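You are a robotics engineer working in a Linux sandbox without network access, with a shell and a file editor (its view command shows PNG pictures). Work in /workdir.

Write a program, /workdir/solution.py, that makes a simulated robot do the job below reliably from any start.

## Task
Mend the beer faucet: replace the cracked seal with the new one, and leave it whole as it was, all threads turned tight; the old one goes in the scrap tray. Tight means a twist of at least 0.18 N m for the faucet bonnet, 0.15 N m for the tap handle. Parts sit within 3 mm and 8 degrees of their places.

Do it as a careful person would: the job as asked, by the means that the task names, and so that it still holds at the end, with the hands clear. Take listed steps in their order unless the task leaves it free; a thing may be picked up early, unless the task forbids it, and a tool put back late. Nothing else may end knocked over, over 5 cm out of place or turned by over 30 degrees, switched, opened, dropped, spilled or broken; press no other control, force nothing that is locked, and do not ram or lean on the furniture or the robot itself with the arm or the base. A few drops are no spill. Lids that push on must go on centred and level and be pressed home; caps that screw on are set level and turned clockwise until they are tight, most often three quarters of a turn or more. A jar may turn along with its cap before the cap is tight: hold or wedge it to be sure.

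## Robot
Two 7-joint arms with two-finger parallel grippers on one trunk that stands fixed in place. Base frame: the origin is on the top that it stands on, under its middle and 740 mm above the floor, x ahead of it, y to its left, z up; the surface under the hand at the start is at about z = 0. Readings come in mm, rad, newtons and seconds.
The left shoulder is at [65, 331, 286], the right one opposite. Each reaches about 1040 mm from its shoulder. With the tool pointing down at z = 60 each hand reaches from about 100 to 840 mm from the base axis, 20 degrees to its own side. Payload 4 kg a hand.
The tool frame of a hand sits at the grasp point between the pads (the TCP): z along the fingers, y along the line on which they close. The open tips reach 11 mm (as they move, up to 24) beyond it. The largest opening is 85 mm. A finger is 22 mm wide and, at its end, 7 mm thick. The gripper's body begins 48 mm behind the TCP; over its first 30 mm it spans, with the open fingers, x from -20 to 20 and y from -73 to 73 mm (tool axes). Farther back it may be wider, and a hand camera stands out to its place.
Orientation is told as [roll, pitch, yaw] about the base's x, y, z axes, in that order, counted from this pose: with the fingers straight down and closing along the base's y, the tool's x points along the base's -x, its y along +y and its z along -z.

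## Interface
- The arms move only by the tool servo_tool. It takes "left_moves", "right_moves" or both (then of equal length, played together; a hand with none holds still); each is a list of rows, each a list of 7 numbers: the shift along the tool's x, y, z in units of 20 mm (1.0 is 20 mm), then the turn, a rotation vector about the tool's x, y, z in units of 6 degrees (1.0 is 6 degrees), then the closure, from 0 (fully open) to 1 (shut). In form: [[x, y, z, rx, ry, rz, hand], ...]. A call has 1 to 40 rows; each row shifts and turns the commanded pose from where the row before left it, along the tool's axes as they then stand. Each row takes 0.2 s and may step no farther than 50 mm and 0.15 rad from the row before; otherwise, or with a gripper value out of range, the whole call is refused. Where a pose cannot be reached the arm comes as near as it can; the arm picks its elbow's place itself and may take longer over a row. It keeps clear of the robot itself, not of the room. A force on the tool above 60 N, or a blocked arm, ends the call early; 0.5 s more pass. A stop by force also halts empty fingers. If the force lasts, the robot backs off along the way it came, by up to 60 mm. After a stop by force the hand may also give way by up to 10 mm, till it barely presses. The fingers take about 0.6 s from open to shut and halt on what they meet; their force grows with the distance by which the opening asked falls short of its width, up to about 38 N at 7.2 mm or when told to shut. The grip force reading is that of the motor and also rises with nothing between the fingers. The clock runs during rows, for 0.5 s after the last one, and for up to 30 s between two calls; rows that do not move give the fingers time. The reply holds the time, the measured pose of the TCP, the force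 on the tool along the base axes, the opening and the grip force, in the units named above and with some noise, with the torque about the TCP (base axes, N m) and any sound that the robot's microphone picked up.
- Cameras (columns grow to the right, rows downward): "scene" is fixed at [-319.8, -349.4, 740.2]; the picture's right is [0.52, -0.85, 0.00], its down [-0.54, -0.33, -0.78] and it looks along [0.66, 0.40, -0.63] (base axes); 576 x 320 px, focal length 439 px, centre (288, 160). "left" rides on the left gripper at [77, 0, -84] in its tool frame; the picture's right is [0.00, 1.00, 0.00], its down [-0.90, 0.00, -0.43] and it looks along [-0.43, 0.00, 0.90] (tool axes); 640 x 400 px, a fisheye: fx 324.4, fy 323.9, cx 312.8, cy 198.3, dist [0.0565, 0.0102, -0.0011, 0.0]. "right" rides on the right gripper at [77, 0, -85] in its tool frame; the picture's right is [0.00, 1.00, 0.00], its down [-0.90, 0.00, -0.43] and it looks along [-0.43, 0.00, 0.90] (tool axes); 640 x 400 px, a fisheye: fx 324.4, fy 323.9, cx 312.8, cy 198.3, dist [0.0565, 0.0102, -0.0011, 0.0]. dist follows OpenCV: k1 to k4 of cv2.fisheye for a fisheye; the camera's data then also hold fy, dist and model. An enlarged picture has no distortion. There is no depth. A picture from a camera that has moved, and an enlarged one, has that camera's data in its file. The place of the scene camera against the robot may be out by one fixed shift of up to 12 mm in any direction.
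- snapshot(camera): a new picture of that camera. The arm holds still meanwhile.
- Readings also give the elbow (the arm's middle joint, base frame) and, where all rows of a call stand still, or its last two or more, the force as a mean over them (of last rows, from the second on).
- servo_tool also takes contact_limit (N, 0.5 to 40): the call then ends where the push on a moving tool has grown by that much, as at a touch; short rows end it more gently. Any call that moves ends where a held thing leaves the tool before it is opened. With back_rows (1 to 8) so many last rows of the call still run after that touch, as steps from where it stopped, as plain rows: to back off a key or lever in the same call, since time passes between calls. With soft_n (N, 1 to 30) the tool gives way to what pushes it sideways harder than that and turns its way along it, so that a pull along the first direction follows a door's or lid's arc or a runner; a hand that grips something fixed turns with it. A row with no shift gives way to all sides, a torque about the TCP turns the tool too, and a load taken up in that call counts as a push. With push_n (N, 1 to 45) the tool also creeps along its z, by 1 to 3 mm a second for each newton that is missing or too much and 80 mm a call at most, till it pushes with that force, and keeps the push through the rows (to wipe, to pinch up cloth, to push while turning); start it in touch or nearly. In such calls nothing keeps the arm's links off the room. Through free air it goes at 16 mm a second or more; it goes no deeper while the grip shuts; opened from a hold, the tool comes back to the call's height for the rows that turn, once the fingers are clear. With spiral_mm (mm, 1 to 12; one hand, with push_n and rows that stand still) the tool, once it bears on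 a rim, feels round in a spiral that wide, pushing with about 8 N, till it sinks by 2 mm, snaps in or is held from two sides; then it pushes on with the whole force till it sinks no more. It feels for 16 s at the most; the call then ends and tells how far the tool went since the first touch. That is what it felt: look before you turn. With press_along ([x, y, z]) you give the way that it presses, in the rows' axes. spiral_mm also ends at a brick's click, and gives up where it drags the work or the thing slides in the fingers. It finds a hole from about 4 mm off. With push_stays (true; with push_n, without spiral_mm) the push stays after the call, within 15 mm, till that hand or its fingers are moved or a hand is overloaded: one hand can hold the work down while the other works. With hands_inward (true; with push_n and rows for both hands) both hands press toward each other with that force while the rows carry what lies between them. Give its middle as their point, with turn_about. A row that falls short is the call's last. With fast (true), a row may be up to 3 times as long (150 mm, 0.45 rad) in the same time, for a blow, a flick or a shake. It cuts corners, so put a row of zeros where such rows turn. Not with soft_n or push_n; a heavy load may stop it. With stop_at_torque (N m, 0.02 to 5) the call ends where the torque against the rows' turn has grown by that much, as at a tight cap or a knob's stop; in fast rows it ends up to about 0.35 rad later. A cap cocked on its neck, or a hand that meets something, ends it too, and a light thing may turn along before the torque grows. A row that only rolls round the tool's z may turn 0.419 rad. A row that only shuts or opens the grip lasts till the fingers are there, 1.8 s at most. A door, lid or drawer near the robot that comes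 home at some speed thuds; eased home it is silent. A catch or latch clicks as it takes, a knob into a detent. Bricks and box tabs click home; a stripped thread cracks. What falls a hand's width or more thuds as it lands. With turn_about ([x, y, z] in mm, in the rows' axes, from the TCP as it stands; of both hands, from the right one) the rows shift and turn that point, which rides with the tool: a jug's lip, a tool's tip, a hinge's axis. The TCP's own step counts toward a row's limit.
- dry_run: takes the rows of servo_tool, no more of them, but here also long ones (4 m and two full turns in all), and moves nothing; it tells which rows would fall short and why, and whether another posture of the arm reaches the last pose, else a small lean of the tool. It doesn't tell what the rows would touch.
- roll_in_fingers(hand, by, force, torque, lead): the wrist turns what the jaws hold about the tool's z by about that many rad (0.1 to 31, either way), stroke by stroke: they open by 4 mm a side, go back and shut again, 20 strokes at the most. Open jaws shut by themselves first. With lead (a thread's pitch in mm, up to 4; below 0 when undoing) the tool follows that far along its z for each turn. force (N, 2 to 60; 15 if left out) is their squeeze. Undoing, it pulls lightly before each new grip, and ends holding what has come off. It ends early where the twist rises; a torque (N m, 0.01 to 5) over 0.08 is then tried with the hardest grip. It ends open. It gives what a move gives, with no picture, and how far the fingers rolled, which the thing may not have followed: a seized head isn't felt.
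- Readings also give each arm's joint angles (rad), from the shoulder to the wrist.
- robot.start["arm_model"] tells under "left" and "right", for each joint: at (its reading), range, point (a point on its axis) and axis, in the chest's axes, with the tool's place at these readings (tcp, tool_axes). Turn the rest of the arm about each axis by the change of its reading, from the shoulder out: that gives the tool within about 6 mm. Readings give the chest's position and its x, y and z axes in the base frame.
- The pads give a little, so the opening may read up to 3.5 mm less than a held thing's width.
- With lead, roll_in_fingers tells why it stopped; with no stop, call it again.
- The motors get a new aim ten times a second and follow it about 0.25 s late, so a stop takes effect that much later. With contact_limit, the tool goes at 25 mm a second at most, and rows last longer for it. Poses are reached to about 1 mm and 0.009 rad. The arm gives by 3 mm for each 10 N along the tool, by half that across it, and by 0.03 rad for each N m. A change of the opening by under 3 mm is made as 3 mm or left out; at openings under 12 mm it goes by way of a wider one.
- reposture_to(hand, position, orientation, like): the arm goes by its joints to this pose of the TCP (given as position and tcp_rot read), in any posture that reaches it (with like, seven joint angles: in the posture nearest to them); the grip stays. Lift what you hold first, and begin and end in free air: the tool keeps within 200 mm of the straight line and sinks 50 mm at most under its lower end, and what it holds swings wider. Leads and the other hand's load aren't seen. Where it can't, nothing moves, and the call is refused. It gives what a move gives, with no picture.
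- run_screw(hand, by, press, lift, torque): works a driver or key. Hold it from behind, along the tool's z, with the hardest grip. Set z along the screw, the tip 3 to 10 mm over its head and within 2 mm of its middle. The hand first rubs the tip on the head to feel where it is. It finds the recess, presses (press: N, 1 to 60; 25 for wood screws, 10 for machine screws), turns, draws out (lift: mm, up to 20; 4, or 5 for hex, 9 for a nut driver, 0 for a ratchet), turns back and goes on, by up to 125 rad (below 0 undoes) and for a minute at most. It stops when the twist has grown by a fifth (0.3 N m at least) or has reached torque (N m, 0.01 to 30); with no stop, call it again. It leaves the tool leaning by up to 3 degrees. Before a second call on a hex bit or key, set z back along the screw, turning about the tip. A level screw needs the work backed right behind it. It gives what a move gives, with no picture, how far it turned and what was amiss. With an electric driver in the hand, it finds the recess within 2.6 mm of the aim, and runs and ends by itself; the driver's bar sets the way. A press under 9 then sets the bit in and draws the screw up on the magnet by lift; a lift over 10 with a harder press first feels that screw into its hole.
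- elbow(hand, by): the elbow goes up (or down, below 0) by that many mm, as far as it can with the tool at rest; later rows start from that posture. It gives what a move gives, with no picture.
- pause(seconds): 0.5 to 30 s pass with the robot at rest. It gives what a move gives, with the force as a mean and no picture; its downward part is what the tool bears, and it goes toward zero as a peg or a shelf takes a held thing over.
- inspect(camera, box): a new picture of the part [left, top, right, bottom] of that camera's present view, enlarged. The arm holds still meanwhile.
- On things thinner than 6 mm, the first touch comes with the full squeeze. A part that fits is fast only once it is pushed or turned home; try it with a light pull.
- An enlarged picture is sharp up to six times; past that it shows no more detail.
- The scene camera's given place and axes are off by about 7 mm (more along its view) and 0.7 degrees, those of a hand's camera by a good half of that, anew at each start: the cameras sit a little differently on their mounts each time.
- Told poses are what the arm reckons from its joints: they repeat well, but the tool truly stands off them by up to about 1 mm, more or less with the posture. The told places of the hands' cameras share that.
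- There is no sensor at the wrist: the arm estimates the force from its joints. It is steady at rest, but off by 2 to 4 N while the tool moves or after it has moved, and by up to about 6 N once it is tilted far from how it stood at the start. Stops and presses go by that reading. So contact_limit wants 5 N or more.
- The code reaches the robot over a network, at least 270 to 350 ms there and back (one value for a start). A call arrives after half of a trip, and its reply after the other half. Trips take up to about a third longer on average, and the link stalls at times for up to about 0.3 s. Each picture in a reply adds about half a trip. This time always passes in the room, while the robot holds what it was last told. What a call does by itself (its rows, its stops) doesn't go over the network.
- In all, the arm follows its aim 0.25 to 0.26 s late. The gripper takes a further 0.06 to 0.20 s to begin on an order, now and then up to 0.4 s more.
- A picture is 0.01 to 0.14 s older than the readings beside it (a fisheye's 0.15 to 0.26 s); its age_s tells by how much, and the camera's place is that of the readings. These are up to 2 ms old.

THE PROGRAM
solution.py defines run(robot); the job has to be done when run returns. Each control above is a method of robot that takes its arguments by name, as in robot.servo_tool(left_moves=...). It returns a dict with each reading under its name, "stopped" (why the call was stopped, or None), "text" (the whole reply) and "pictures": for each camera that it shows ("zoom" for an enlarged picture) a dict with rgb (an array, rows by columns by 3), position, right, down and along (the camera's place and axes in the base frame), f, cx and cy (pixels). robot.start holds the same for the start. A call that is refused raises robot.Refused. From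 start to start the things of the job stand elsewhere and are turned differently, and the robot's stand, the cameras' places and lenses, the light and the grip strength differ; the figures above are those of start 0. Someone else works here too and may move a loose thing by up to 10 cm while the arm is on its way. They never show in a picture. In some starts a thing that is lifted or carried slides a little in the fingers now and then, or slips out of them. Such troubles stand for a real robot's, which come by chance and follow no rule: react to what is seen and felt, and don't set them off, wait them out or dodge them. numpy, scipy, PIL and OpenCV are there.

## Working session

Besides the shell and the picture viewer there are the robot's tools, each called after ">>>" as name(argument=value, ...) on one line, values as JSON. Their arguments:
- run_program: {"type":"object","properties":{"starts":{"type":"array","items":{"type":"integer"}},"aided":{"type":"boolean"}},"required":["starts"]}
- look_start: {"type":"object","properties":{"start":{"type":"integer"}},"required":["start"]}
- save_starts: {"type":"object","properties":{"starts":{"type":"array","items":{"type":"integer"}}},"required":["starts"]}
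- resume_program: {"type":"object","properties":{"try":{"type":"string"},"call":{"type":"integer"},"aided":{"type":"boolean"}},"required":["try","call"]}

Start 0 reads:
time_s: 0.0
left_position: [316.5, 203.8, 388.8]
left_tcp_rot: [0.0, 0.0, 0.0]
left_force: [0.0, 0.0, 0.0]
left_torque: [0.0, 0.0, 0.0]
left_width: 85.2
left_finger_force: 0.0
left_joint angles: [1.337, -0.127, 0.771, 1.681, 0.089, 1.552, 2.571]
left_elbow: [56.1, 378.9, 703.9]
right_position: [356.7, -119.9, 364.1]
right_tcp_rot: [-0.002, 0.0, -0.002]
right_force: [0.0, 0.0, 0.0]
right_torque: [0.0, 0.0, 0.0]
right_width: 85.2
right_finger_force: 0.0
right_joint angles: [0.25, 0.145, -0.428, 1.532, 0.061, 1.478, 2.459]
right_elbow: [117.0, -321.0, 702.9]
chest position: [0.1, -0.1, 285.8]
chest axes: [[1.0, 0.0, 0.0], [0.0, 1.0, 0.0], [0.0, 0.0, 1.0]]
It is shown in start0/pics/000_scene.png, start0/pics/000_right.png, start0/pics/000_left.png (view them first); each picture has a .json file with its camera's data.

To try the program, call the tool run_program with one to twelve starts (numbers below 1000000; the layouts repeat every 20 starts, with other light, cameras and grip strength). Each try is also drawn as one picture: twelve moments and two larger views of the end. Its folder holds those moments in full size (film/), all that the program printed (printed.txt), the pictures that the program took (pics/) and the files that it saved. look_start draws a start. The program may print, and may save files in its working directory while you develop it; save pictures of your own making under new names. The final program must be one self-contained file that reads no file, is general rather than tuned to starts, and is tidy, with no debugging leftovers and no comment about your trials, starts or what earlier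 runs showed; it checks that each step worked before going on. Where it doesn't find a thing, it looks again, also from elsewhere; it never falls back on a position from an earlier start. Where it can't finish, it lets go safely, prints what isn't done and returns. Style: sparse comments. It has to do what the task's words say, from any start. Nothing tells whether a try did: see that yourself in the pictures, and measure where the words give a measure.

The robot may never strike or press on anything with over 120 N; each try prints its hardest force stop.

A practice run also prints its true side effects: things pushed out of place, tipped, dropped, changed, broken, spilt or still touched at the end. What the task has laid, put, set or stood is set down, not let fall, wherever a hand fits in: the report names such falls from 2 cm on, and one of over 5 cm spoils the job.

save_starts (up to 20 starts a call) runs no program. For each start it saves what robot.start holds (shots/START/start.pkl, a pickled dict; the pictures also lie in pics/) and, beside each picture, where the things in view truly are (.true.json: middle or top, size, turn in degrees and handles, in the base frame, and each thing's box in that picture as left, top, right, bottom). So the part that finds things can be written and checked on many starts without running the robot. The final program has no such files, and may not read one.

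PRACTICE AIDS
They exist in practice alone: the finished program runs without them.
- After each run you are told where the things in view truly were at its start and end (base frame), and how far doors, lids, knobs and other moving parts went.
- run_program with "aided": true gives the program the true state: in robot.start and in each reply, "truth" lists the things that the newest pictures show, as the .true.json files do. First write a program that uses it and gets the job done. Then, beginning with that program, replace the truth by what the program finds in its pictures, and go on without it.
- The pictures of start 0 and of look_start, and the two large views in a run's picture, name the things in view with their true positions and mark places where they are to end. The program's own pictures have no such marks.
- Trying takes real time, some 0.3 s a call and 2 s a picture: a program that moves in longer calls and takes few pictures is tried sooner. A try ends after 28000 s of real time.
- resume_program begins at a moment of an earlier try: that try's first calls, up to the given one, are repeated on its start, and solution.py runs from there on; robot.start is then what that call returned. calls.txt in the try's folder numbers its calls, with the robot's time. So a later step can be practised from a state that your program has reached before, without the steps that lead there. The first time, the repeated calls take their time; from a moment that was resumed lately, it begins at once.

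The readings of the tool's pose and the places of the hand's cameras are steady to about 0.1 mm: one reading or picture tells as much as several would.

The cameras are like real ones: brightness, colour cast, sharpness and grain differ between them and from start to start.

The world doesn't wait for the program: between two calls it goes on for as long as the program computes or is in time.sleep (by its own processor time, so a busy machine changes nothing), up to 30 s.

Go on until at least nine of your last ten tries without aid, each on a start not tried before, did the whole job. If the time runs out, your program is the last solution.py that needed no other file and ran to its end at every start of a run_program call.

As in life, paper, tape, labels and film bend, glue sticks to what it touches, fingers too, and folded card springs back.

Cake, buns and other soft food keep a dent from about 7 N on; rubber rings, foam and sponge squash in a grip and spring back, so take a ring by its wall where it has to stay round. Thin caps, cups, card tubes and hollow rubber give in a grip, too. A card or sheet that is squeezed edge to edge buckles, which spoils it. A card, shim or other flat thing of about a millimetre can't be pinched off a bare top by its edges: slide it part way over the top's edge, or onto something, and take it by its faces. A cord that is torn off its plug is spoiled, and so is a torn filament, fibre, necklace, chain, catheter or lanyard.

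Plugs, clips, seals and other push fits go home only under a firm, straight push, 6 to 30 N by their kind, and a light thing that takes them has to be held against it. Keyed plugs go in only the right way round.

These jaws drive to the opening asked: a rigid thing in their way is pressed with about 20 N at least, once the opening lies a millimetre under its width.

```bash
cd /workdir; ls -laR . | head -50; for f in start0/pics/*.json; do echo $f; cat $f; echo; done; nproc; free -g; python3 -c "import cv2, numpy, scipy; print(cv2.__version__, numpy.__version__, scipy.__version__)"
```

```text
.:
total 16
drwxr-xr-x  4 agent agent 4096 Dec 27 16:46 .
drwxr-xr-x 22 root  root  4096 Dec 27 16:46 ..
drwxr-xr-x  2 agent agent 4096 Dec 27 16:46 pics
drwxr-xr-x  3 agent agent 4096 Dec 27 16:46 start0

./pics:
total 8
drwxr-xr-x 2 agent agent 4096 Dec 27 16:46 .
drwxr-xr-x 4 agent agent 4096 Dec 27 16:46 ..

./start0:
total 12
drwxr-xr-x 3 agent agent 4096 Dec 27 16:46 .
drwxr-xr-x 4 agent agent 4096 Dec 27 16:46 ..
drwxr-xr-x 2 agent agent 4096 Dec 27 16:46 pics

./start0/pics:
total 1068
drwxr-xr-x 2 agent agent   4096 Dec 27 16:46 .
drwxr-xr-x 3 agent agent   4096 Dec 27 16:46 ..
-rw-r--r-- 1 agent agent    267 Jan  1  1970 000_left.json
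-rw-r--r-- 1 agent agent 411967 Jan  1  1970 000_left.png
-rw-r--r-- 1 agent agent    267 Jan  1  1970 000_right.json
-rw-r--r-- 1 agent agent 325971 Jan  1  1970 000_right.png
-rw-r--r-- 1 agent agent    196 Jan  1  1970 000_scene.json
-rw-r--r-- 1 agent agent 330776 Jan  1  1970 000_scene.png
start0/pics/000_left.json
{"position": [238.6, 204.1, 473.4], "right": [-0.0001, 1.0, -0.0006], "down": [0.9026, 0.0003, 0.4303], "along": [0.4303, -0.0006, -0.9026], "f": 324.4, "cx": 312.8, "cy": 198.3, "fy": 323.9, "dist": [0.0565, 0.0102, -0.0011, 0.0], "model": "fisheye", "age_s": 0.184}
start0/pics/000_right.json
{"position": [279.7, -119.8, 448.5], "right": [0.0019, 1.0, -0.0024], "down": [0.9025, -0.0007, 0.4308], "along": [0.4308, -0.003, -0.9025], "f": 324.4, "cx": 312.8, "cy": 198.3, "fy": 323.9, "dist": [0.0565, 0.0102, -0.0011, 0.0], "model": "fisheye", "age_s": 0.243}
start0/pics/000_scene.json
{"position": [-319.8, -349.4, 740.2], "right": [0.519, -0.8548, 0.0], "down": [-0.5399, -0.3278, -0.7753], "along": [0.6627, 0.4023, -0.6316], "f": 438.8, "cx": 288.0, "cy": 160.0, "age_s": 0.081}
2
               total        used        free      shared  buff/cache   available
Mem:               3           0           3           0           0           3
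Swap:              0           0           0
4.12.0 2.3.5 1.16.1
```

View /workdir/start0/pics/000_scene.png

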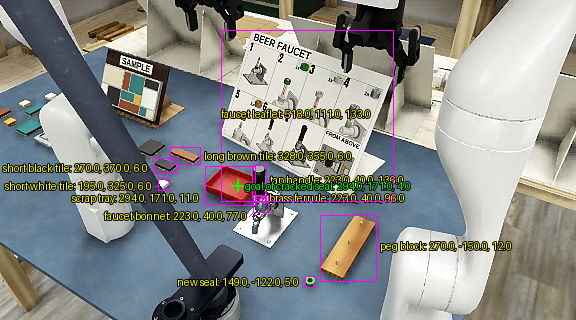

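View /workdir/start0/pics/000_right.png

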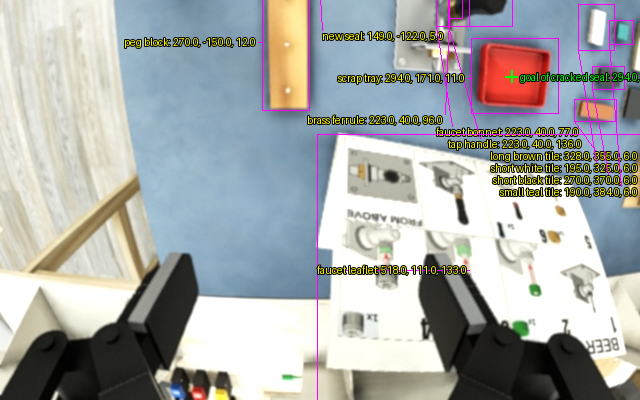

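View /workdir/start0/pics/000_left.png

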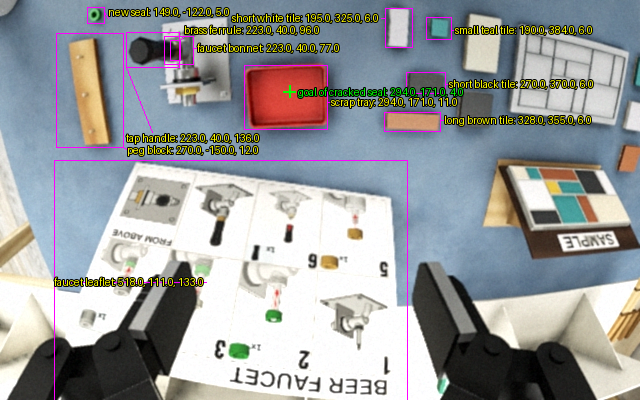

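>>> save_starts(starts=[0,1,2,3,4,5,6,7,8,9,10,11,12,13,14,15,16,17,18,19])

```text
shots/0: start.pkl, pics/000_scene.true.json, pics/000_right.true.json, pics/000_left.true.json
shots/1: start.pkl, pics/000_scene.true.json, pics/000_right.true.json, pics/000_left.true.json
shots/2: start.pkl, pics/000_scene.true.json, pics/000_right.true.json, pics/000_left.true.json
shots/3: start.pkl, pics/000_scene.true.json, pics/000_right.true.json, pics/000_left.true.json
shots/4: start.pkl, pics/000_scene.true.json, pics/000_right.true.json, pics/000_left.true.json
shots/5: start.pkl, pics/000_scene.true.json, pics/000_right.true.json, pics/000_left.true.json
shots/6: start.pkl, pics/000_scene.true.json, pics/000_right.true.json, pics/000_left.true.json
shots/7: start.pkl, pics/000_scene.true.json, pics/000_right.true.json, pics/000_left.true.json
shots/8: start.pkl, pics/000_scene.true.json, pics/000_right.true.json, pics/000_left.true.json
shots/9: start.pkl, pics/000_scene.true.json, pics/000_right.true.json, pics/000_left.true.json
shots/10: start.pkl, pics/000_scene.true.json, pics/000_right.true.json, pics/000_left.true.json
shots/11: start.pkl, pics/000_scene.true.json, pics/000_right.true.json, pics/000_left.true.json
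shots/12: start.pkl, pics/000_scene.true.json, pics/000_right.true.json, pics/000_left.true.json
shots/13: start.pkl, pics/000_scene.true.json, pics/000_right.true.json, pics/000_left.true.json
shots/14: start.pkl, pics/000_scene.true.json, pics/000_right.true.json, pics/000_left.true.json
shots/15: start.pkl, pics/000_scene.true.json, pics/000_right.true.json, pics/000_left.true.json
shots/16: start.pkl, pics/000_scene.true.json, pics/000_right.true.json, pics/000_left.true.json
shots/17: start.pkl, pics/000_scene.true.json, pics/000_right.true.json, pics/000_left.true.json
shots/18: start.pkl, pics/000_scene.true.json, pics/000_right.true.json, pics/000_left.true.json
shots/19: start.pkl, pics/000_scene.true.json, pics/000_right.true.json, pics/000_left.true.json
```

```bash
cd /workdir; ls -R shots/0; cat shots/0/pics/000_scene.true.json; echo; python3 -c "
import pickle
d=pickle.load(open('shots/0/start.pkl','rb'))
for k,v in d.items():
    if k=='pictures':
        for c,p in v.items(): print(c,{a:(b if a!='rgb' else b.shape) for a,b in p.items()})
    else: print(k,v)
"
```

```text
shots/0:
pics
start.pkl

shots/0/pics:
000_left.json
000_left.png
000_left.true.json
000_right.json
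000_right.png
000_right.true.json
000_scene.json
000_scene.png
000_scene.true.json
{"time_s": 0.0, "things": [{"name": "new seal", "centre": [149.0, -122.0, 5.0], "size": [18.0, 18.0, 9.0], "yaw": 135.0, "tilt": 0, "foot_top_z": [0.0, 9.0], "box": [305, 276, 315, 287]}, {"name": "brass ferrule", "centre": [223.0, 40.0, 96.0], "size": [21.0, 21.0, 12.0], "yaw": -90.0, "tilt": 0, "foot_top_z": [90.0, 102.0], "box": [255, 196, 265, 202]}, {"name": "faucet bonnet", "centre": [223.0, 40.0, 77.0], "size": [30.0, 30.0, 26.0], "yaw": -90.0, "tilt": 0, "foot_top_z": [64.0, 90.0], "box": [253, 195, 268, 212]}, {"name": "tap handle", "centre": [223.0, 40.0, 136.0], "size": [27.0, 27.0, 68.0], "yaw": -90.0, "tilt": 0, "foot_top_z": [102.0, 170.0], "box": [252, 165, 266, 198]}, {"name": "scrap", "top": [294.0, 171.0, 4.0], "size": [104.0, 79.0], "yaw": -88.0}, {"name": "peg block", "centre": [270.0, -150.0, 12.0], "size": [50.0, 170.0, 23.0], "yaw": -90.0, "tilt": 0, "foot_top_z": [0.0, 23.0], "box": [320, 215, 376, 281]}, {"name": "faucet leaflet", "centre": [518.0, 111.0, 133.0], "size": [420.0, 193.0, 265.0], "yaw": -99.0, "tilt": 0, "foot_top_z": [0.0, 265.0], "box": [221, 30, 393, 201]}, {"name": "scrap tray", "centre": [294.0, 171.0, 11.0], "size": [110.0, 85.0, 22.0], "yaw": -88.0, "tilt": 0, "foot_top_z": [0.0, 22.0], "box": [205, 166, 255, 205]}, {"name": "long brown tile", "centre": [328.0, 355.0, 6.0], "size": [81.0, 25.0, 12.0], "yaw": -90.0, "tilt": 0, "foot_top_z": [0.0, 12.0], "box": [170, 147, 200, 164]}, {"name": "short white tile", "centre": [195.0, 325.0, 6.0], "size": [53.0, 25.0, 12.0], "yaw": 0.0, "tilt": 0, "foot_top_z": [0.0, 12.0], "box": [158, 179, 169, 190]}, {"name": "short black tile", "centre": [270.0, 370.0, 6.0], "size": [53.0, 25.0, 12.0], "yaw": -90.0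, "tilt": 0, "foot_top_z": [0.0, 12.0], "box": [154, 158, 177, 173]}, {"name": "small teal tile", "centre": [190.0, 384.0, 6.0], "size": [25.0, 25.0, 12.0], "yaw": -90.0, "tilt": 0, "foot_top_z": [0.0, 12.0]}]}
stopped None
text time_s: 0.0
left_position: [316.5, 203.8, 388.8]
left_tcp_rot: [0.0, 0.0, 0.0]
left_force: [0.0, 0.0, 0.0]
left_torque: [0.0, 0.0, 0.0]
left_width: 85.2
left_finger_force: 0.0
left_joint angles: [1.337, -0.127, 0.771, 1.681, 0.089, 1.552, 2.571]
left_elbow: [56.1, 378.9, 703.9]
right_position: [356.7, -119.9, 364.1]
right_tcp_rot: [-0.002, 0.0, -0.002]
right_force: [0.0, 0.0, 0.0]
right_torque: [0.0, 0.0, 0.0]
right_width: 85.2
right_finger_force: 0.0
right_joint angles: [0.25, 0.145, -0.428, 1.532, 0.061, 1.478, 2.459]
right_elbow: [117.0, -321.0, 702.9]
chest position: [0.1, -0.1, 285.8]
chest axes: [[1.0, 0.0, 0.0], [0.0, 1.0, 0.0], [0.0, 0.0, 1.0]]
time_s 0.0
left_position [316.5, 203.8, 388.8]
left_tcp_rot [0.0, 0.0, 0.0]
left_force [0.0, 0.0, 0.0]
left_torque [0.0, 0.0, 0.0]
left_width 85.2
left_finger_force 0.0
left_joint angles [1.337, -0.127, 0.771, 1.681, 0.089, 1.552, 2.571]
left_elbow [56.1, 378.9, 703.9]
right_position [356.7, -119.9, 364.1]
right_tcp_rot [-0.002, 0.0, -0.002]
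right_force [0.0, 0.0, 0.0]
right_torque [0.0, 0.0, 0.0]
right_width 85.2
right_finger_force 0.0
right_joint angles [0.25, 0.145, -0.428, 1.532, 0.061, 1.478, 2.459]
right_elbow [117.0, -321.0, 702.9]
chest position [0.1, -0.1, 285.8]
chest axes [[1.0, 0.0, 0.0], [0.0, 1.0, 0.0], [0.0, 0.0, 1.0]]
scene {'position': array([-319.8, -349.4,  740.2]), 'right': array([ 0.519 , -0.8548,  0.    ]), 'down': array([-0.5399, -0.3278, -0.7753]), 'along': array([ 0.6627,  0.4023, -0.6316]), 'f': 438.8, 'cx': 288.0, 'cy': 160.0, 'age_s': 0.081, 'rgb': (320, 576, 3)}
right {'position': array([ 279.7, -119.8,  448.5]), 'right': array([ 0.0019,  1.    , -0.0024]), 'down': array([ 9.025e-01, -7.000e-04,  4.308e-01]), 'along': array([ 0.4308, -0.003 , -0.9025]), 'f': 324.4, 'cx': 312.8, 'cy': 198.3, 'fy': 323.9, 'dist': array([ 0.0565,  0.0102, -0.0011,  0.    ]), 'model': 'fisheye', 'age_s': 0.243, 'rgb': (400, 640, 3)}
left {'position': array([238.6, 204.1, 473.4]), 'right': array([-1.e-04,  1.e+00, -6.e-04]), 'down': array([9.026e-01, 3.000e-04, 4.303e-01]), 'along': array([ 4.303e-01, -6.000e-04, -9.026e-01]), 'f': 324.4, 'cx': 312.8, 'cy': 198.3, 'fy': 323.9, 'dist': array([ 0.0565,  0.0102, -0.0011,  0.    ]), 'model': 'fisheye', 'age_s': 0.184, 'rgb': (400, 640, 3)}
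arm_model {'left': {'at': [1.3364, -0.12741, 0.77091, 1.68162, 0.08884, 1.5516, 2.57], 'range': [[-3.05433, 3.05433], [-2.19911, 2.19911], [-3.05433, 3.05433], [0.03491, 2.53073], [-3.05433, 3.05433], [-2.04204, 2.04204], [-3.05433, 3.05433]], 'point': [[60.0, 330.0, -128.3], [65.2, 331.2, 0.0], [65.2, 358.7, 208.7], [55.6, 379.4, 417.9], [227.5, 261.4, 414.5], [316.5, 204.0, 412.5], [316.4, 203.8, 245.0]], 'axis': [[0.0, 0.0, -1.0], [0.9727, 0.2323, 0.0], [-0.0295, 0.1236, 0.9919], [0.5371, 0.8389, -0.0885], [0.8411, -0.5405, -0.0191], [0.5406, 0.8413, 0.0002], [0.0002, 0.0001, -1.0]], 'slides': [False, False, False, False, False, False, False], 'tcp': [316.4, 203.8, 103.0], 'tool_axes': [[-1.0, -0.0003, -0.0002], [-0.0003, 1.0, 0.0001], [0.0002, 0.0001, -1.0]]}, 'right': {'at': [0.25011, 0.14416, -0.4283, 1.53292, 0.06144, 1.47829, 2.45987], 'range': [[-3.05433, 3.05433], [-2.19911, 2.19911], [-3.05433, 3.05433], [0.03491, 2.53073], [-3.05433, 3.05433], [-2.04204, 2.04204], [-3.05433, 3.05433]], 'point': [[60.0, -330.0, -128.3], [61.3, -335.2, 0.0], [92.2, -333.9, 208.2], [117.5, -321.5, 416.8], [274.8, -186.0, 397.8], [356.7, -119.5, 388.0], [356.7, -119.6, 220.5]], 'axis': [[0.0, 0.0, 1.0], [-0.2476, 0.9689, 0.0], [-0.1391, -0.0355, -0.9896], [-0.6234, 0.7796, 0.0596], [-0.7741, -0.6262, 0.093], [-0.629, 0.7774, -0.0016], [-0.0005, 0.0016, 1.0]], 'slides': [False, False, False, False, False, False, False], 'tcp': [356.8, -119.9, 78.5], 'tool_axes': [[-1.0, 0.0015, -0.0005], [0.0015, 1.0, -0.0016], [0.0005, -0.0016, -1.0]]}}
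```

```bash
cd /workdir; python3 -c "
from PIL import Image
import pickle
for part in range(2):
    W=Image.new('RGB',(576*3,320*4))
    for i in range(10):
        d=pickle.load(open(f'shots/{i+10*part}/start.pkl','rb'))
        W.paste(Image.fromarray(d['pictures']['scene']['rgb']),(576*(i%3),320*(i//3)))
    W.save(f'/tmp/scenes{part}.png')
"
```

```text
(no output)
```

View /tmp/scenes0.png

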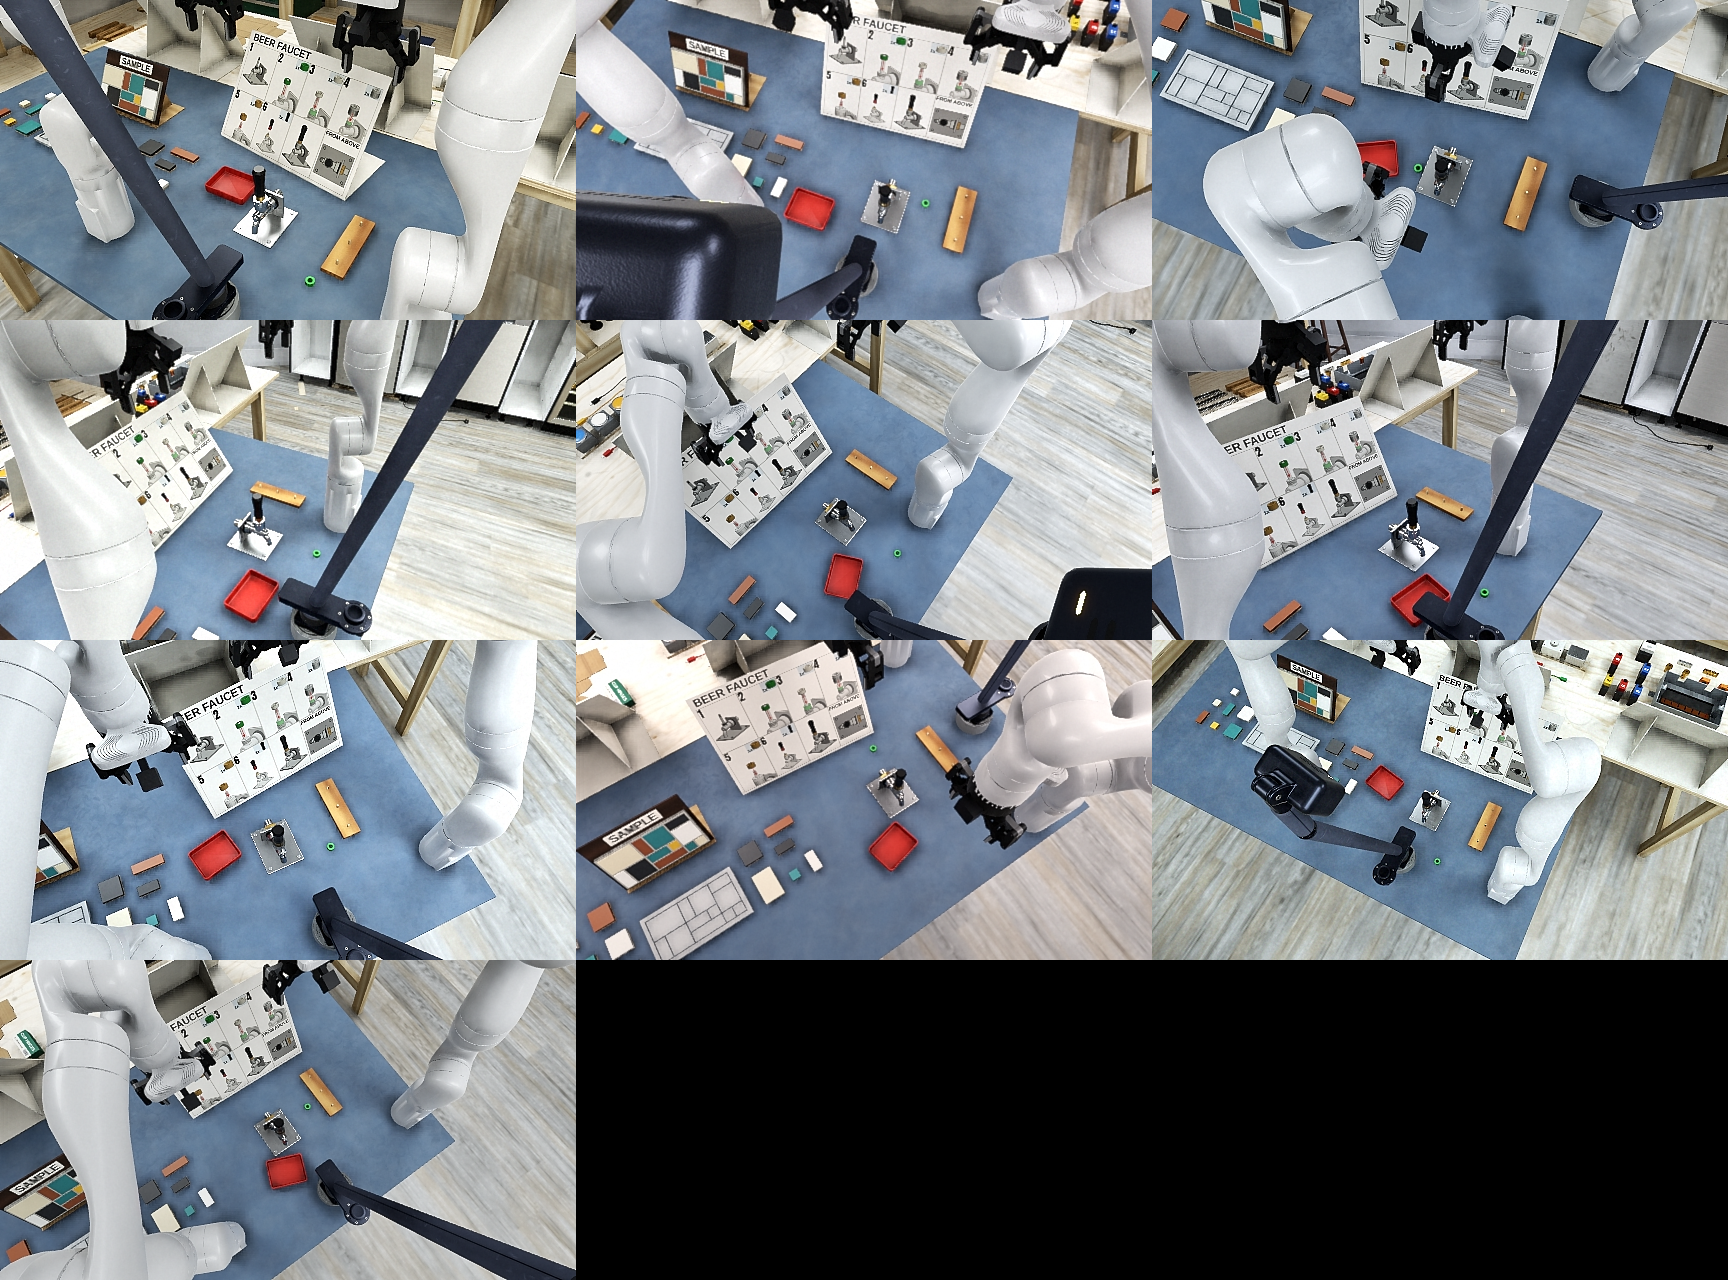

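View /tmp/scenes1.png

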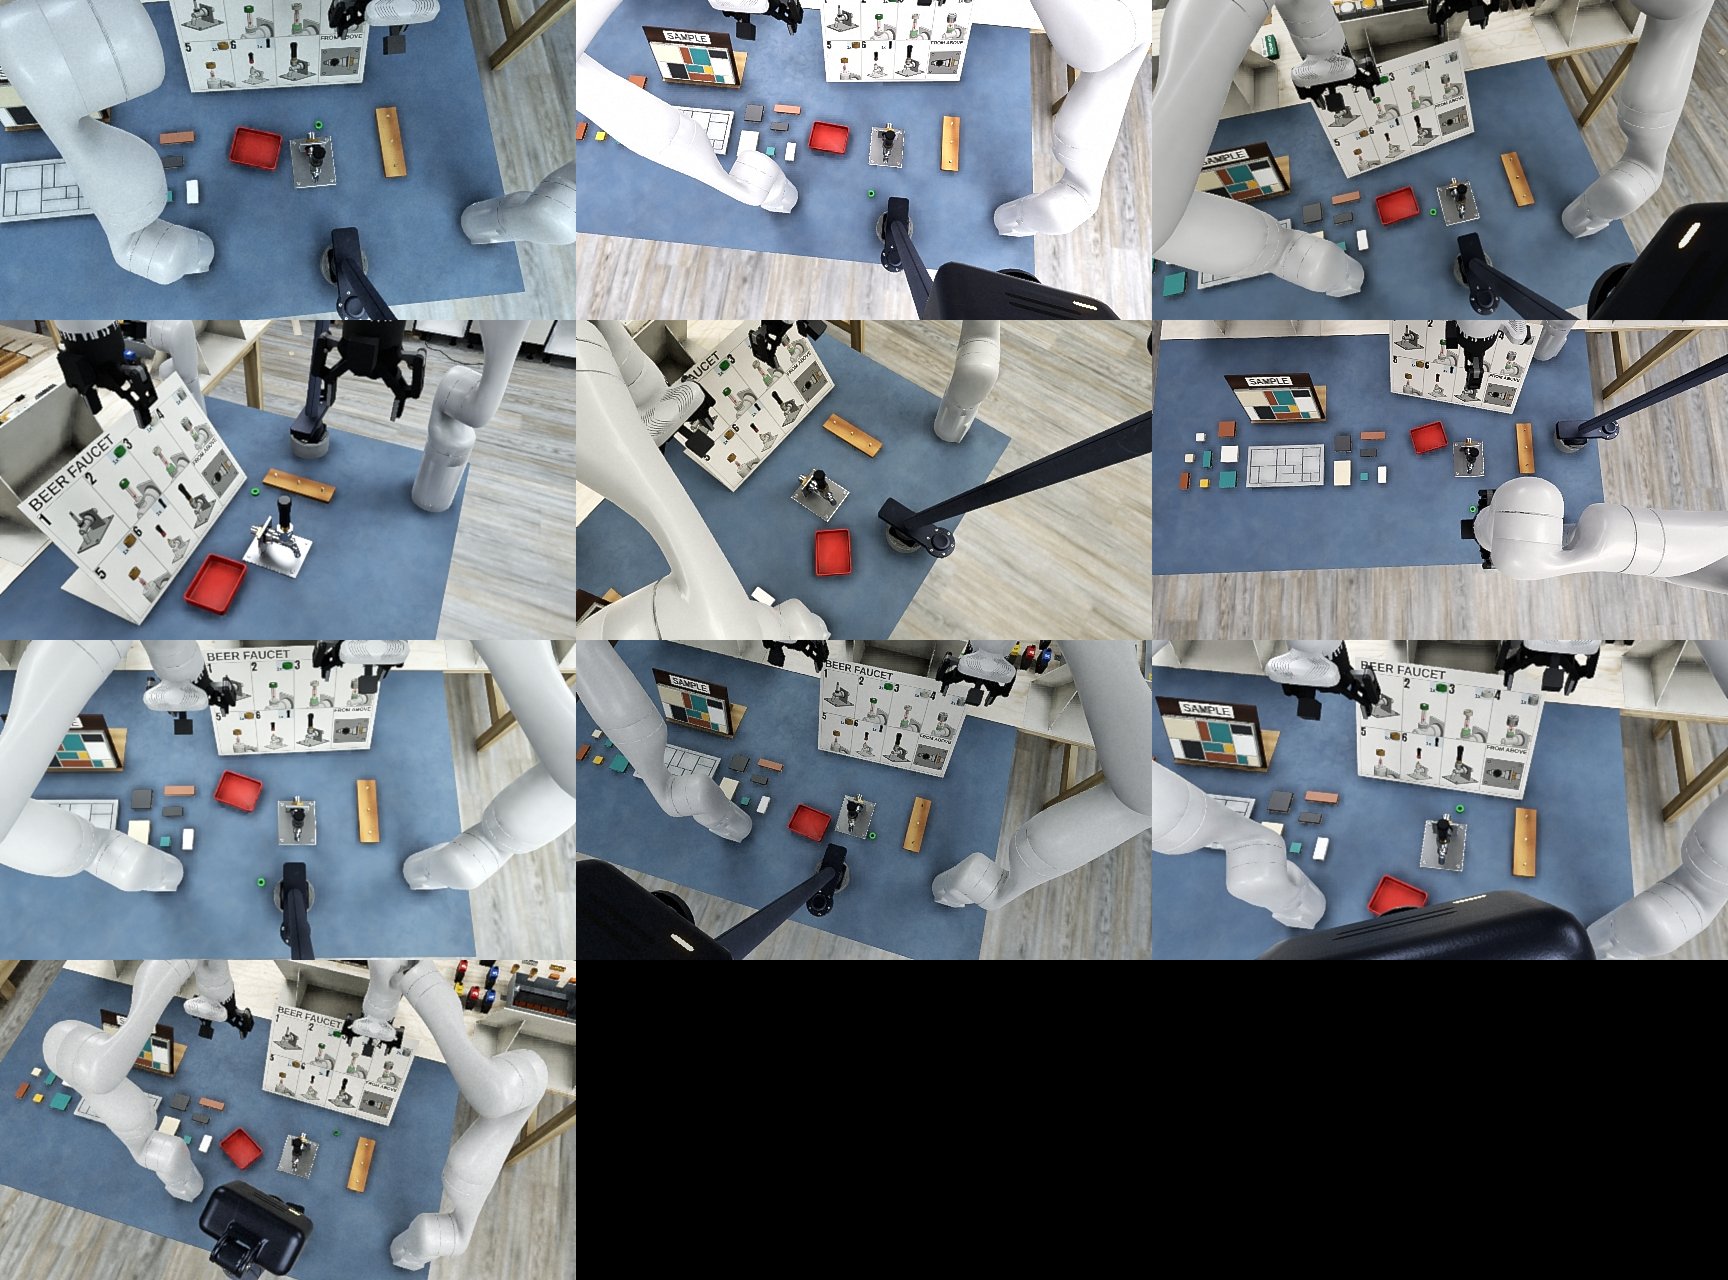

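```bash
cd /workdir; python3 -c "
import json,pickle
for i in range(20):
    T={}
    for c in ['scene','left','right']:
        for t in json.load(open(f'shots/{i}/pics/000_{c}.true.json'))['things']:
            T[t['name']]=t
    d=pickle.load(open(f'shots/{i}/start.pkl','rb'))
    print('==',i,d['left_position'],d['right_position'],d['chest position'], d['pictures']['scene']['position'])
    for n in T:
        t=T[n]
        if n in ('scrap',): continue
        if n in ['new seal','brass ferrule','faucet bonnet','tap handle','peg block','faucet leaflet','scrap tray','cracked seal']:
            print('   ',n,t.get('centre',t.get('top')),t['size'],t['yaw'],t.get('tilt'))
    print('    other:',[(n,T[n].get('centre')) for n in T if n not in ['scrap','new seal','brass ferrule','faucet bonnet','tap handle','peg block','faucet leaflet','scrap tray','cracked seal']])
"
```

```text
== 0 [316.5, 203.8, 388.8] [356.7, -119.9, 364.1] [0.1, -0.1, 285.8] [-319.8 -349.4  740.2]
    new seal [149.0, -122.0, 5.0] [18.0, 18.0, 9.0] 135.0 0
    brass ferrule [223.0, 40.0, 96.0] [21.0, 21.0, 12.0] -90.0 0
    faucet bonnet [223.0, 40.0, 77.0] [30.0, 30.0, 26.0] -90.0 0
    tap handle [223.0, 40.0, 136.0] [27.0, 27.0, 68.0] -90.0 0
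    peg block [270.0, -150.0, 12.0] [50.0, 170.0, 23.0] -90.0 0
    faucet leaflet [518.0, 111.0, 133.0] [420.0, 193.0, 265.0] -99.0 0
    scrap tray [294.0, 171.0, 11.0] [110.0, 85.0, 22.0] -88.0 0
    other: [('long brown tile', [328.0, 355.0, 6.0]), ('short white tile', [195.0, 325.0, 6.0]), ('short black tile', [270.0, 370.0, 6.0]), ('small teal tile', [190.0, 384.0, 6.0])]
== 1 [327.5, 185.4, 435.4] [345.3, -149.2, 450.3] [-0.0, -0.1, 285.7] [-122.4  -87.7  971.4]
    new seal [231.0, -106.0, 5.0] [18.0, 18.0, 9.0] 13.0 0
    brass ferrule [173.0, -10.0, 96.0] [21.0, 21.0, 12.0] -90.0 0
    faucet bonnet [173.0, -10.0, 77.0] [30.0, 30.0, 26.0] -90.0 0
    tap handle [173.0, -10.0, 136.0] [27.0, 27.0, 68.0] -90.0 0
    faucet leaflet [504.0, 54.0, 133.0] [420.0, 193.0, 265.0] -86.0 0
    other: [('long brown tile', [278.0, 305.0, 6.0])]
== 2 [392.5, 240.4, 367.4] [374.2, -42.9, 324.7] [0.1, 0.2, 285.8] [266.4 260.3 972.7]
    new seal [403.0, 67.0, 5.0] [18.0, 18.0, 9.0] 86.0 0
    brass ferrule [340.0, 77.0, 96.0] [21.0, 21.0, 12.0] -180.0 0
    faucet bonnet [340.0, 77.0, 77.0] [30.0, 30.0, 26.0] -180.0 0
    tap handle [340.0, 77.0, 136.0] [27.0, 27.0, 68.0] -180.0 0
    faucet leaflet [424.0, -208.0, 133.0] [420.0, 193.0, 265.0] -172.0 0
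    scrap tray [506.0, 88.0, 11.0] [110.0, 85.0, 22.0] -153.0 0
    peg block [150.0, 30.0, 12.0] [50.0, 170.0, 23.0] -180.0 0
    other: [('long brown tile', [655.0, -28.0, 6.0]), ('short white tile', [625.0, 105.0, 6.0]), ('short black tile', [670.0, 30.0, 6.0])]
== 3 [373.1, -47.6, 446.3] [309.8, -446.7, 419.0] [0.2, -0.1, 285.8] [-135.   386.5  759.3]
    new seal [71.0, -187.0, 5.0] [18.0, 18.0, 9.0] -29.0 0
    brass ferrule [223.0, -160.0, 96.0] [21.0, 21.0, 12.0] -90.0 0
    faucet bonnet [223.0, -160.0, 77.0] [30.0, 30.0, 26.0] -90.0 0
    tap handle [223.0, -160.0, 136.0] [27.0, 27.0, 68.0] -90.0 0
    faucet leaflet [555.0, -183.0, 133.0] [420.0, 193.0, 265.0] -89.0 0
    peg block [270.0, -350.0, 12.0] [50.0, 170.0, 23.0] -90.0 0
    other: []
== 4 [452.7, -80.4, 324.8] [350.0, -415.4, 428.3] [-0.1, -0.0, 285.8] [ -16.6   61.5 1035.8]
    new seal [51.0, -183.0, 5.0] [18.0, 18.0, 9.0] 143.0 0
    brass ferrule [223.0, -160.0, 96.0] [21.0, 21.0, 12.0] -90.0 0
    faucet bonnet [223.0, -160.0, 77.0] [30.0, 30.0, 26.0] -90.0 0
    tap handle [223.0, -160.0, 136.0] [27.0, 27.0, 68.0] -90.0 0
    faucet leaflet [517.0, -121.0, 133.0] [420.0, 193.0, 265.0] -94.0 0
    peg block [270.0, -350.0, 12.0] [50.0, 170.0, 23.0] -90.0 0
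    other: [('long brown tile', [328.0, 155.0, 6.0]), ('wiring chart', [806.0, -130.0, 133.0]), ('short black tile', [270.0, 170.0, 6.0])]
== 5 [375.3, -26.3, 454.9] [352.4, -497.2, 385.9] [0.1, 0.1, 285.7] [-255.8  386.2  804.1]
    new seal [14.0, -157.0, 5.0] [18.0, 18.0, 9.0] 169.0 0
    brass ferrule [223.0, -160.0, 96.0] [21.0, 21.0, 12.0] -90.0 0
    faucet bonnet [223.0, -160.0, 77.0] [30.0, 30.0, 26.0] -90.0 0
    tap handle [223.0, -160.0, 136.0] [27.0, 27.0, 68.0] -90.0 0
    faucet leaflet [535.0, -113.0, 133.0] [420.0, 193.0, 265.0] -101.0 0
    peg block [270.0, -350.0, 12.0] [50.0, 170.0, 23.0] -90.0 0
    other: []
== 6 [314.4, 206.2, 425.7] [457.1, -54.0, 397.8] [0.2, -0.1, 285.8] [-47.2 135.6 994.2]
    new seal [180.0, -85.0, 5.0] [18.0, 18.0, 9.0] -71.0 0
    brass ferrule [223.0, 40.0, 96.0] [21.0, 21.0, 12.0] -90.0 0
    faucet bonnet [223.0, 40.0, 77.0] [30.0, 30.0, 26.0] -90.0 0
    tap handle [223.0, 40.0, 136.0] [27.0, 27.0, 68.0] -90.0 0
    faucet leaflet [502.0, -33.0, 133.0] [420.0, 193.0, 265.0] -81.0 0
    scrap tray [280.0, 192.0, 11.0] [110.0, 85.0, 22.0] -77.0 0
    peg block [270.0, -150.0, 12.0] [50.0, 170.0, 23.0] -90.0 0
    other: [('long brown tile', [328.0, 355.0, 6.0])]
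== 7 [363.8, 280.6, 400.3] [369.8, -71.4, 416.3] [-0.1, -0.0, 286.0] [ 633.4  345.2 1013.9]
    new seal [307.0, -84.0, 5.0] [18.0, 18.0, 9.0] -76.0 0
    brass ferrule [340.0, 77.0, 96.0] [21.0, 21.0, 12.0] 180.0 0
    faucet bonnet [340.0, 77.0, 77.0] [30.0, 30.0, 26.0] 180.0 0
    tap handle [340.0, 77.0, 136.0] [27.0, 27.0, 68.0] -180.0 0
    faucet leaflet [477.0, -242.0, 133.0] [420.0, 193.0, 265.0] 175.0 0
    scrap tray [428.0, 190.0, 11.0] [110.0, 85.0, 22.0] -167.0 0
    other: []
== 8 [414.8, 197.5, 377.8] [361.2, -104.1, 383.2] [-0.0, 0.1, 285.8] [-246.6 -281.9 1342.7]
    new seal [43.0, -111.0, 5.0] [18.0, 18.0, 9.0] 61.0 0
    brass ferrule [173.0, -10.0, 96.0] [21.0, 21.0, 12.0] -90.0 0
    faucet bonnet [173.0, -10.0, 77.0] [30.0, 30.0, 26.0] -90.0 0
    tap handle [173.0, -10.0, 136.0] [27.0, 27.0, 68.0] -90.0 0
    faucet leaflet [484.0, -82.0, 133.0] [420.0, 193.0, 265.0] -88.0 0
    peg block [220.0, -200.0, 12.0] [50.0, 170.0, 23.0] -90.0 0
    scrap tray [209.0, 174.0, 11.0] [110.0, 85.0, 22.0] -102.0 0
    other: [('long brown tile', [278.0, 305.0, 6.0]), ('short black tile', [220.0, 320.0, 6.0])]
== 9 [330.2, 179.6, 401.1] [359.2, -111.6, 449.1] [0.0, -0.0, 285.9] [  15.   142.8 1011.3]
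    new seal [253.0, -86.0, 5.0] [18.0, 18.0, 9.0] 114.0 0
    faucet bonnet [223.0, 40.0, 77.0] [30.0, 30.0, 26.0] -90.0 0
    tap handle [223.0, 40.0, 136.0] [27.0, 27.0, 68.0] -90.0 0
    faucet leaflet [521.0, 23.0, 133.0] [420.0, 193.0, 265.0] -91.0 0
    other: [('long brown tile', [328.0, 355.0, 6.0]), ('short white tile', [195.0, 325.0, 6.0]), ('short black tile', [270.0, 370.0, 6.0])]
== 10 [488.0, 393.4, 361.8] [373.1, -47.2, 359.2] [0.1, 0.2, 286.0] [ 24.3 129.  997.8]
    new seal [328.0, 16.0, 5.0] [18.0, 18.0, 9.0] -10.0 0
    brass ferrule [223.0, 40.0, 96.0] [21.0, 21.0, 12.0] -90.0 0
    faucet bonnet [223.0, 40.0, 77.0] [30.0, 30.0, 26.0] -90.0 0
    tap handle [223.0, 40.0, 136.0] [27.0, 27.0, 68.0] -90.0 0
    faucet leaflet [530.0, 103.0, 133.0] [420.0, 193.0, 265.0] -92.0 0
    peg block [270.0, -150.0, 12.0] [50.0, 170.0, 23.0] -90.0 0
    scrap tray [283.0, 171.0, 11.0] [110.0, 85.0, 22.0] -108.0 0
    other: [('long brown tile', [328.0, 355.0, 6.0]), ('mosaic sample', [449.0, 640.0, 77.0]), ('square black tile', [305.0, 455.0, 6.0]), ('short black tile', [270.0, 370.0, 6.0])]
== 11 [338.9, 310.9, 414.9] [459.4, 14.2, 387.8] [-0.1, -0.1, 285.8] [ -78.4   77.5 1054.4]
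    new seal [93.0, 73.0, 5.0] [18.0, 18.0, 9.0] -112.0 0
    brass ferrule [223.0, 40.0, 96.0] [21.0, 21.0, 12.0] -90.0 0
    faucet bonnet [223.0, 40.0, 77.0] [30.0, 30.0, 26.0] -90.0 0
    tap handle [223.0, 40.0, 136.0] [27.0, 27.0, 68.0] -90.0 0
    faucet leaflet [554.0, 49.0, 133.0] [420.0, 193.0, 265.0] -84.0 0
    scrap tray [249.0, 215.0, 11.0] [110.0, 85.0, 22.0] -95.0 0
    other: [('long brown tile', [328.0, 355.0, 6.0]), ('short black tile', [270.0, 370.0, 6.0]), ('short white tile', [195.0, 325.0, 6.0]), ('square black tile', [305.0, 455.0, 6.0]), ('small teal tile', [190.0, 384.0, 6.0])]
== 12 [322.2, 194.6, 407.9] [454.0, -74.0, 402.7] [-0.2, 0.1, 285.7] [-89.9 106.3 960.2]
    new seal [177.0, 66.0, 5.0] [18.0, 18.0, 9.0] -51.0 0
    brass ferrule [173.0, -10.0, 96.0] [21.0, 21.0, 12.0] -90.0 0
    faucet bonnet [173.0, -10.0, 77.0] [30.0, 30.0, 26.0] -90.0 0
    tap handle [173.0, -10.0, 136.0] [27.0, 27.0, 68.0] -90.0 0
    faucet leaflet [468.0, 102.0, 133.0] [420.0, 193.0, 265.0] -81.0 0
    scrap tray [218.0, 163.0, 11.0] [110.0, 85.0, 22.0] -84.0 0
    other: [('long brown tile', [278.0, 305.0, 6.0]), ('short black tile', [220.0, 320.0, 6.0]), ('short white tile', [145.0, 275.0, 6.0])]
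== 13 [323.1, 192.9, 401.7] [432.6, -156.4, 362.4] [0.1, 0.2, 285.8] [832.8 302.2 772.7]
    new seal [209.0, -57.0, 5.0] [18.0, 18.0, 9.0] 42.0 0
    brass ferrule [340.0, 77.0, 96.0] [21.0, 21.0, 12.0] 180.0 0
    faucet bonnet [340.0, 77.0, 77.0] [30.0, 30.0, 26.0] 180.0 0
    tap handle [340.0, 77.0, 136.0] [27.0, 27.0, 68.0] -180.0 0
    faucet leaflet [380.0, -199.0, 133.0] [420.0, 193.0, 265.0] 179.0 0
    scrap tray [464.0, -17.0, 11.0] [110.0, 85.0, 22.0] -178.0 0
    other: [('long brown tile', [655.0, -28.0, 6.0])]
== 14 [322.5, 193.0, 452.8] [366.7, -86.8, 369.6] [-0.1, -0.1, 286.0] [ -53.5  261.8 1000.8]
    new seal [77.0, -41.0, 5.0] [18.0, 18.0, 9.0] 69.0 0
    brass ferrule [223.0, 40.0, 96.0] [21.0, 21.0, 12.0] -90.0 0
    faucet bonnet [223.0, 40.0, 77.0] [30.0, 30.0, 26.0] -90.0 0
    tap handle [223.0, 40.0, 136.0] [27.0, 27.0, 68.0] -90.0 0
    faucet leaflet [516.0, -52.0, 133.0] [420.0, 193.0, 265.0] -93.0 0
    peg block [270.0, -150.0, 12.0] [50.0, 170.0, 23.0] -90.0 0
    other: []
== 15 [357.7, 289.8, 391.5] [372.2, -49.5, 420.2] [-0.1, -0.1, 285.7] [ 453.6  287.1 1050.1]
    new seal [335.0, 227.0, 5.0] [18.0, 18.0, 9.0] -66.0 0
    brass ferrule [340.0, 77.0, 96.0] [21.0, 21.0, 12.0] 180.0 0
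    faucet bonnet [340.0, 77.0, 77.0] [30.0, 30.0, 26.0] 180.0 0
    tap handle [340.0, 77.0, 136.0] [27.0, 27.0, 68.0] -180.0 0
    faucet leaflet [369.0, -230.0, 133.0] [420.0, 193.0, 265.0] 168.0 0
    scrap tray [470.0, -14.0, 11.0] [110.0, 85.0, 22.0] -165.0 0
    other: []
== 16 [329.0, 181.5, 370.0] [363.5, -96.5, 436.7] [-0.0, 0.2, 285.8] [ -36.    26.9 1058.5]
    new seal [34.0, 83.0, 5.0] [18.0, 18.0, 9.0] -132.0 0
    brass ferrule [173.0, -10.0, 96.0] [21.0, 21.0, 12.0] -90.0 0
    faucet bonnet [173.0, -10.0, 77.0] [30.0, 30.0, 26.0] -90.0 0
    tap handle [173.0, -10.0, 136.0] [27.0, 27.0, 68.0] -90.0 0
    scrap tray [275.0, 146.0, 11.0] [110.0, 85.0, 22.0] -110.0 0
    faucet leaflet [485.0, -2.0, 133.0] [420.0, 193.0, 265.0] -87.0 0
    other: [('long brown tile', [278.0, 305.0, 6.0]), ('short black tile', [220.0, 320.0, 6.0]), ('short white tile', [145.0, 275.0, 6.0]), ('square black tile', [255.0, 405.0, 6.0]), ('small teal tile', [140.0, 334.0, 6.0])]
== 17 [420.2, 185.9, 358.1] [413.3, -200.9, 392.7] [-0.2, -0.0, 285.8] [ -69.3 -107.8  989.6]
    new seal [147.0, -78.0, 5.0] [18.0, 18.0, 9.0] 73.0 0
    brass ferrule [173.0, -10.0, 96.0] [21.0, 21.0, 12.0] -90.0 0
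    faucet bonnet [173.0, -10.0, 77.0] [30.0, 30.0, 26.0] -90.0 0
    tap handle [173.0, -10.0, 136.0] [27.0, 27.0, 68.0] -90.0 0
    faucet leaflet [482.0, -30.0, 133.0] [420.0, 193.0, 265.0] -88.0 0
    peg block [220.0, -200.0, 12.0] [50.0, 170.0, 23.0] -90.0 0
    other: [('long brown tile', [278.0, 305.0, 6.0]), ('short black tile', [220.0, 320.0, 6.0]), ('square black tile', [255.0, 405.0, 6.0])]
== 18 [303.2, 223.0, 407.8] [363.8, -95.4, 438.9] [0.1, -0.0, 285.9] [-1.202e+02  6.000e-01  9.967e+02]
    new seal [337.0, 11.0, 5.0] [18.0, 18.0, 9.0] 96.0 0
    brass ferrule [223.0, 40.0, 96.0] [21.0, 21.0, 12.0] -90.0 0
    faucet bonnet [223.0, 40.0, 77.0] [30.0, 30.0, 26.0] -90.0 0
    tap handle [223.0, 40.0, 136.0] [27.0, 27.0, 68.0] -90.0 0
    faucet leaflet [488.0, 65.0, 133.0] [420.0, 193.0, 265.0] -93.0 0
    peg block [270.0, -150.0, 12.0] [50.0, 170.0, 23.0] -90.0 0
    other: [('long brown tile', [328.0, 355.0, 6.0]), ('short white tile', [195.0, 325.0, 6.0]), ('short black tile', [270.0, 370.0, 6.0]), ('small teal tile', [190.0, 384.0, 6.0])]
== 19 [371.6, 270.5, 387.9] [453.7, -74.5, 347.5] [-0.1, -0.2, 285.8] [-191.5  -57.6 1287.8]
    new seal [347.0, -53.0, 5.0] [18.0, 18.0, 9.0] -162.0 0
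    brass ferrule [223.0, 40.0, 96.0] [21.0, 21.0, 12.0] -90.0 0
    faucet bonnet [223.0, 40.0, 77.0] [30.0, 30.0, 26.0] -90.0 0
    tap handle [223.0, 40.0, 136.0] [27.0, 27.0, 68.0] -90.0 0
    faucet leaflet [518.0, 5.0, 133.0] [420.0, 193.0, 265.0] -91.0 0
    peg block [270.0, -150.0, 12.0] [50.0, 170.0, 23.0] -90.0 0
    scrap tray [210.0, 213.0, 11.0] [110.0, 85.0, 22.0] -121.0 0
    other: [('long brown tile', [328.0, 355.0, 6.0]), ('short black tile', [270.0, 370.0, 6.0]), ('short white tile', [195.0, 325.0, 6.0]), ('square black tile', [305.0, 455.0, 6.0]), ('small teal tile', [190.0, 384.0, 6.0])]
```

```bash
mkdir -p /workdir/dev; cd /workdir; cat > dev/base.py <<'EOF'
import numpy as np, cv2, pickle, time
from scipy.spatial.transform import Rotation as Rot
R0 = np.diag([-1.0, 1.0, -1.0])
def rot_of(rpy):
    return Rot.from_euler('xyz', rpy).as_matrix() @ R0
def down(yaw, pitch=0.0):
    return Rot.from_euler('xyz', [0, pitch, yaw]).as_matrix() @ R0
class Arm:
    def __init__(s, robot, side):
        s.robot, s.side = robot, side
        s.take(robot.start)
        s.grip = max(0.0, 1 - s.width/85.0)
    def take(s, r):
        s.last = r
        k = s.side + '_'
        s.p = np.array(r[k+'position'], float); s.R = rot_of(r[k+'tcp_rot'])
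        s.width = r[k+'width']; s.force = np.array(r[k+'force']); s.torque=np.array(r[k+'torque'])
        s.q = np.array(r[k+'joint angles'])
        return r
    def rows(s, way, step=40.0, turn=0.14):
        p, R = s.p.copy(), s.R.copy(); out = []
        for (p1, R1, g) in way:
            p1 = np.array(p1, float)
            rv = Rot.from_matrix(R.T @ R1).as_rotvec()
            n = max(1, int(np.ceil(max(np.linalg.norm(p1-p)/step, np.linalg.norm(rv)/turn))))
            d = (p1-p)/n; dR = Rot.from_rotvec(rv/n).as_matrix()
            for i in range(n):
                out.append([*(R.T @ d/20).tolist(), *(np.degrees(rv/n)/6).tolist(), float(g)])
                R = R @ dR
            p = p1
        return out
    def run(s, rows, **kw):
        for i in range(0, len(rows), 40):
            r = s.take(s.robot.servo_tool(**{s.side+'_moves': rows[i:i+40]}, **kw))
            if r['stopped']: break
        return r
    def go(s, p, R=None, g=None, step=40.0, **kw):
        if g is not None: s.grip = g
        return s.run(s.rows([(p, s.R if R is None else R, s.grip)], step), **kw)
    def show(s, tag=''):
        print(tag, s.side, 't', s.last['time_s'], 'p', s.p, 'rpy', s.last[s.side+'_tcp_rot'], 'w', s.width, 'ff', s.last[s.side+'_finger_force'], 'F', s.force, 'T', s.torque, 'q', s.q, 'stop', s.last['stopped'])
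EOF
cat dev/base.py > solution.py; cat >> solution.py <<'EOF'
def run(robot):
    A = Arm(robot, 'right'); L = Arm(robot,'left')
    print(robot.start.get('truth'))
    r = L.go([316,330,420]); print(r['text'], list(r.keys()), list(r['pictures'].keys()))
    A.take(r)
    # leaflet
    r = A.go([340,90,270], down(-0.15,-0.7)); A.show('leaf')
    robot.snapshot(camera='right')
    robot.inspect(camera='right', box=[100,0,540,275])
    robot.inspect(camera='right', box=[100,100,540,375])
    r = A.go([250,40,330], down(0)); A.show('over')
    robot.snapshot(camera='right')
    r = A.go([250,40,220], down(0)); A.show('over')
    robot.snapshot(camera='right')
    r = A.go([223,-20,220], down(np.pi/2)); A.show('side')
    robot.snapshot(camera='right')
    r = A.go([223,-40,130], down(np.pi/2,-0.5)); A.show('side')
    robot.snapshot(camera='right')
    r = robot.inspect(camera='right', box=[200,80,440,300]); print(r['text'], list(r.keys()), {k:(v if k!='rgb' else v.shape) for k,v in r['pictures']['zoom'].items()})
    r = A.go([250,-100,220], down(np.pi/2)); 
    r = A.go([290,-150,120], down(0)); A.show('peg')
    robot.snapshot(camera='right')
    r = robot.inspect(camera='right', box=[200,80,440,300])
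    r = A.go([190,-122,70], down(0)); A.show('seal')
    robot.snapshot(camera='right')
EOF
```

```text
(no output)
```

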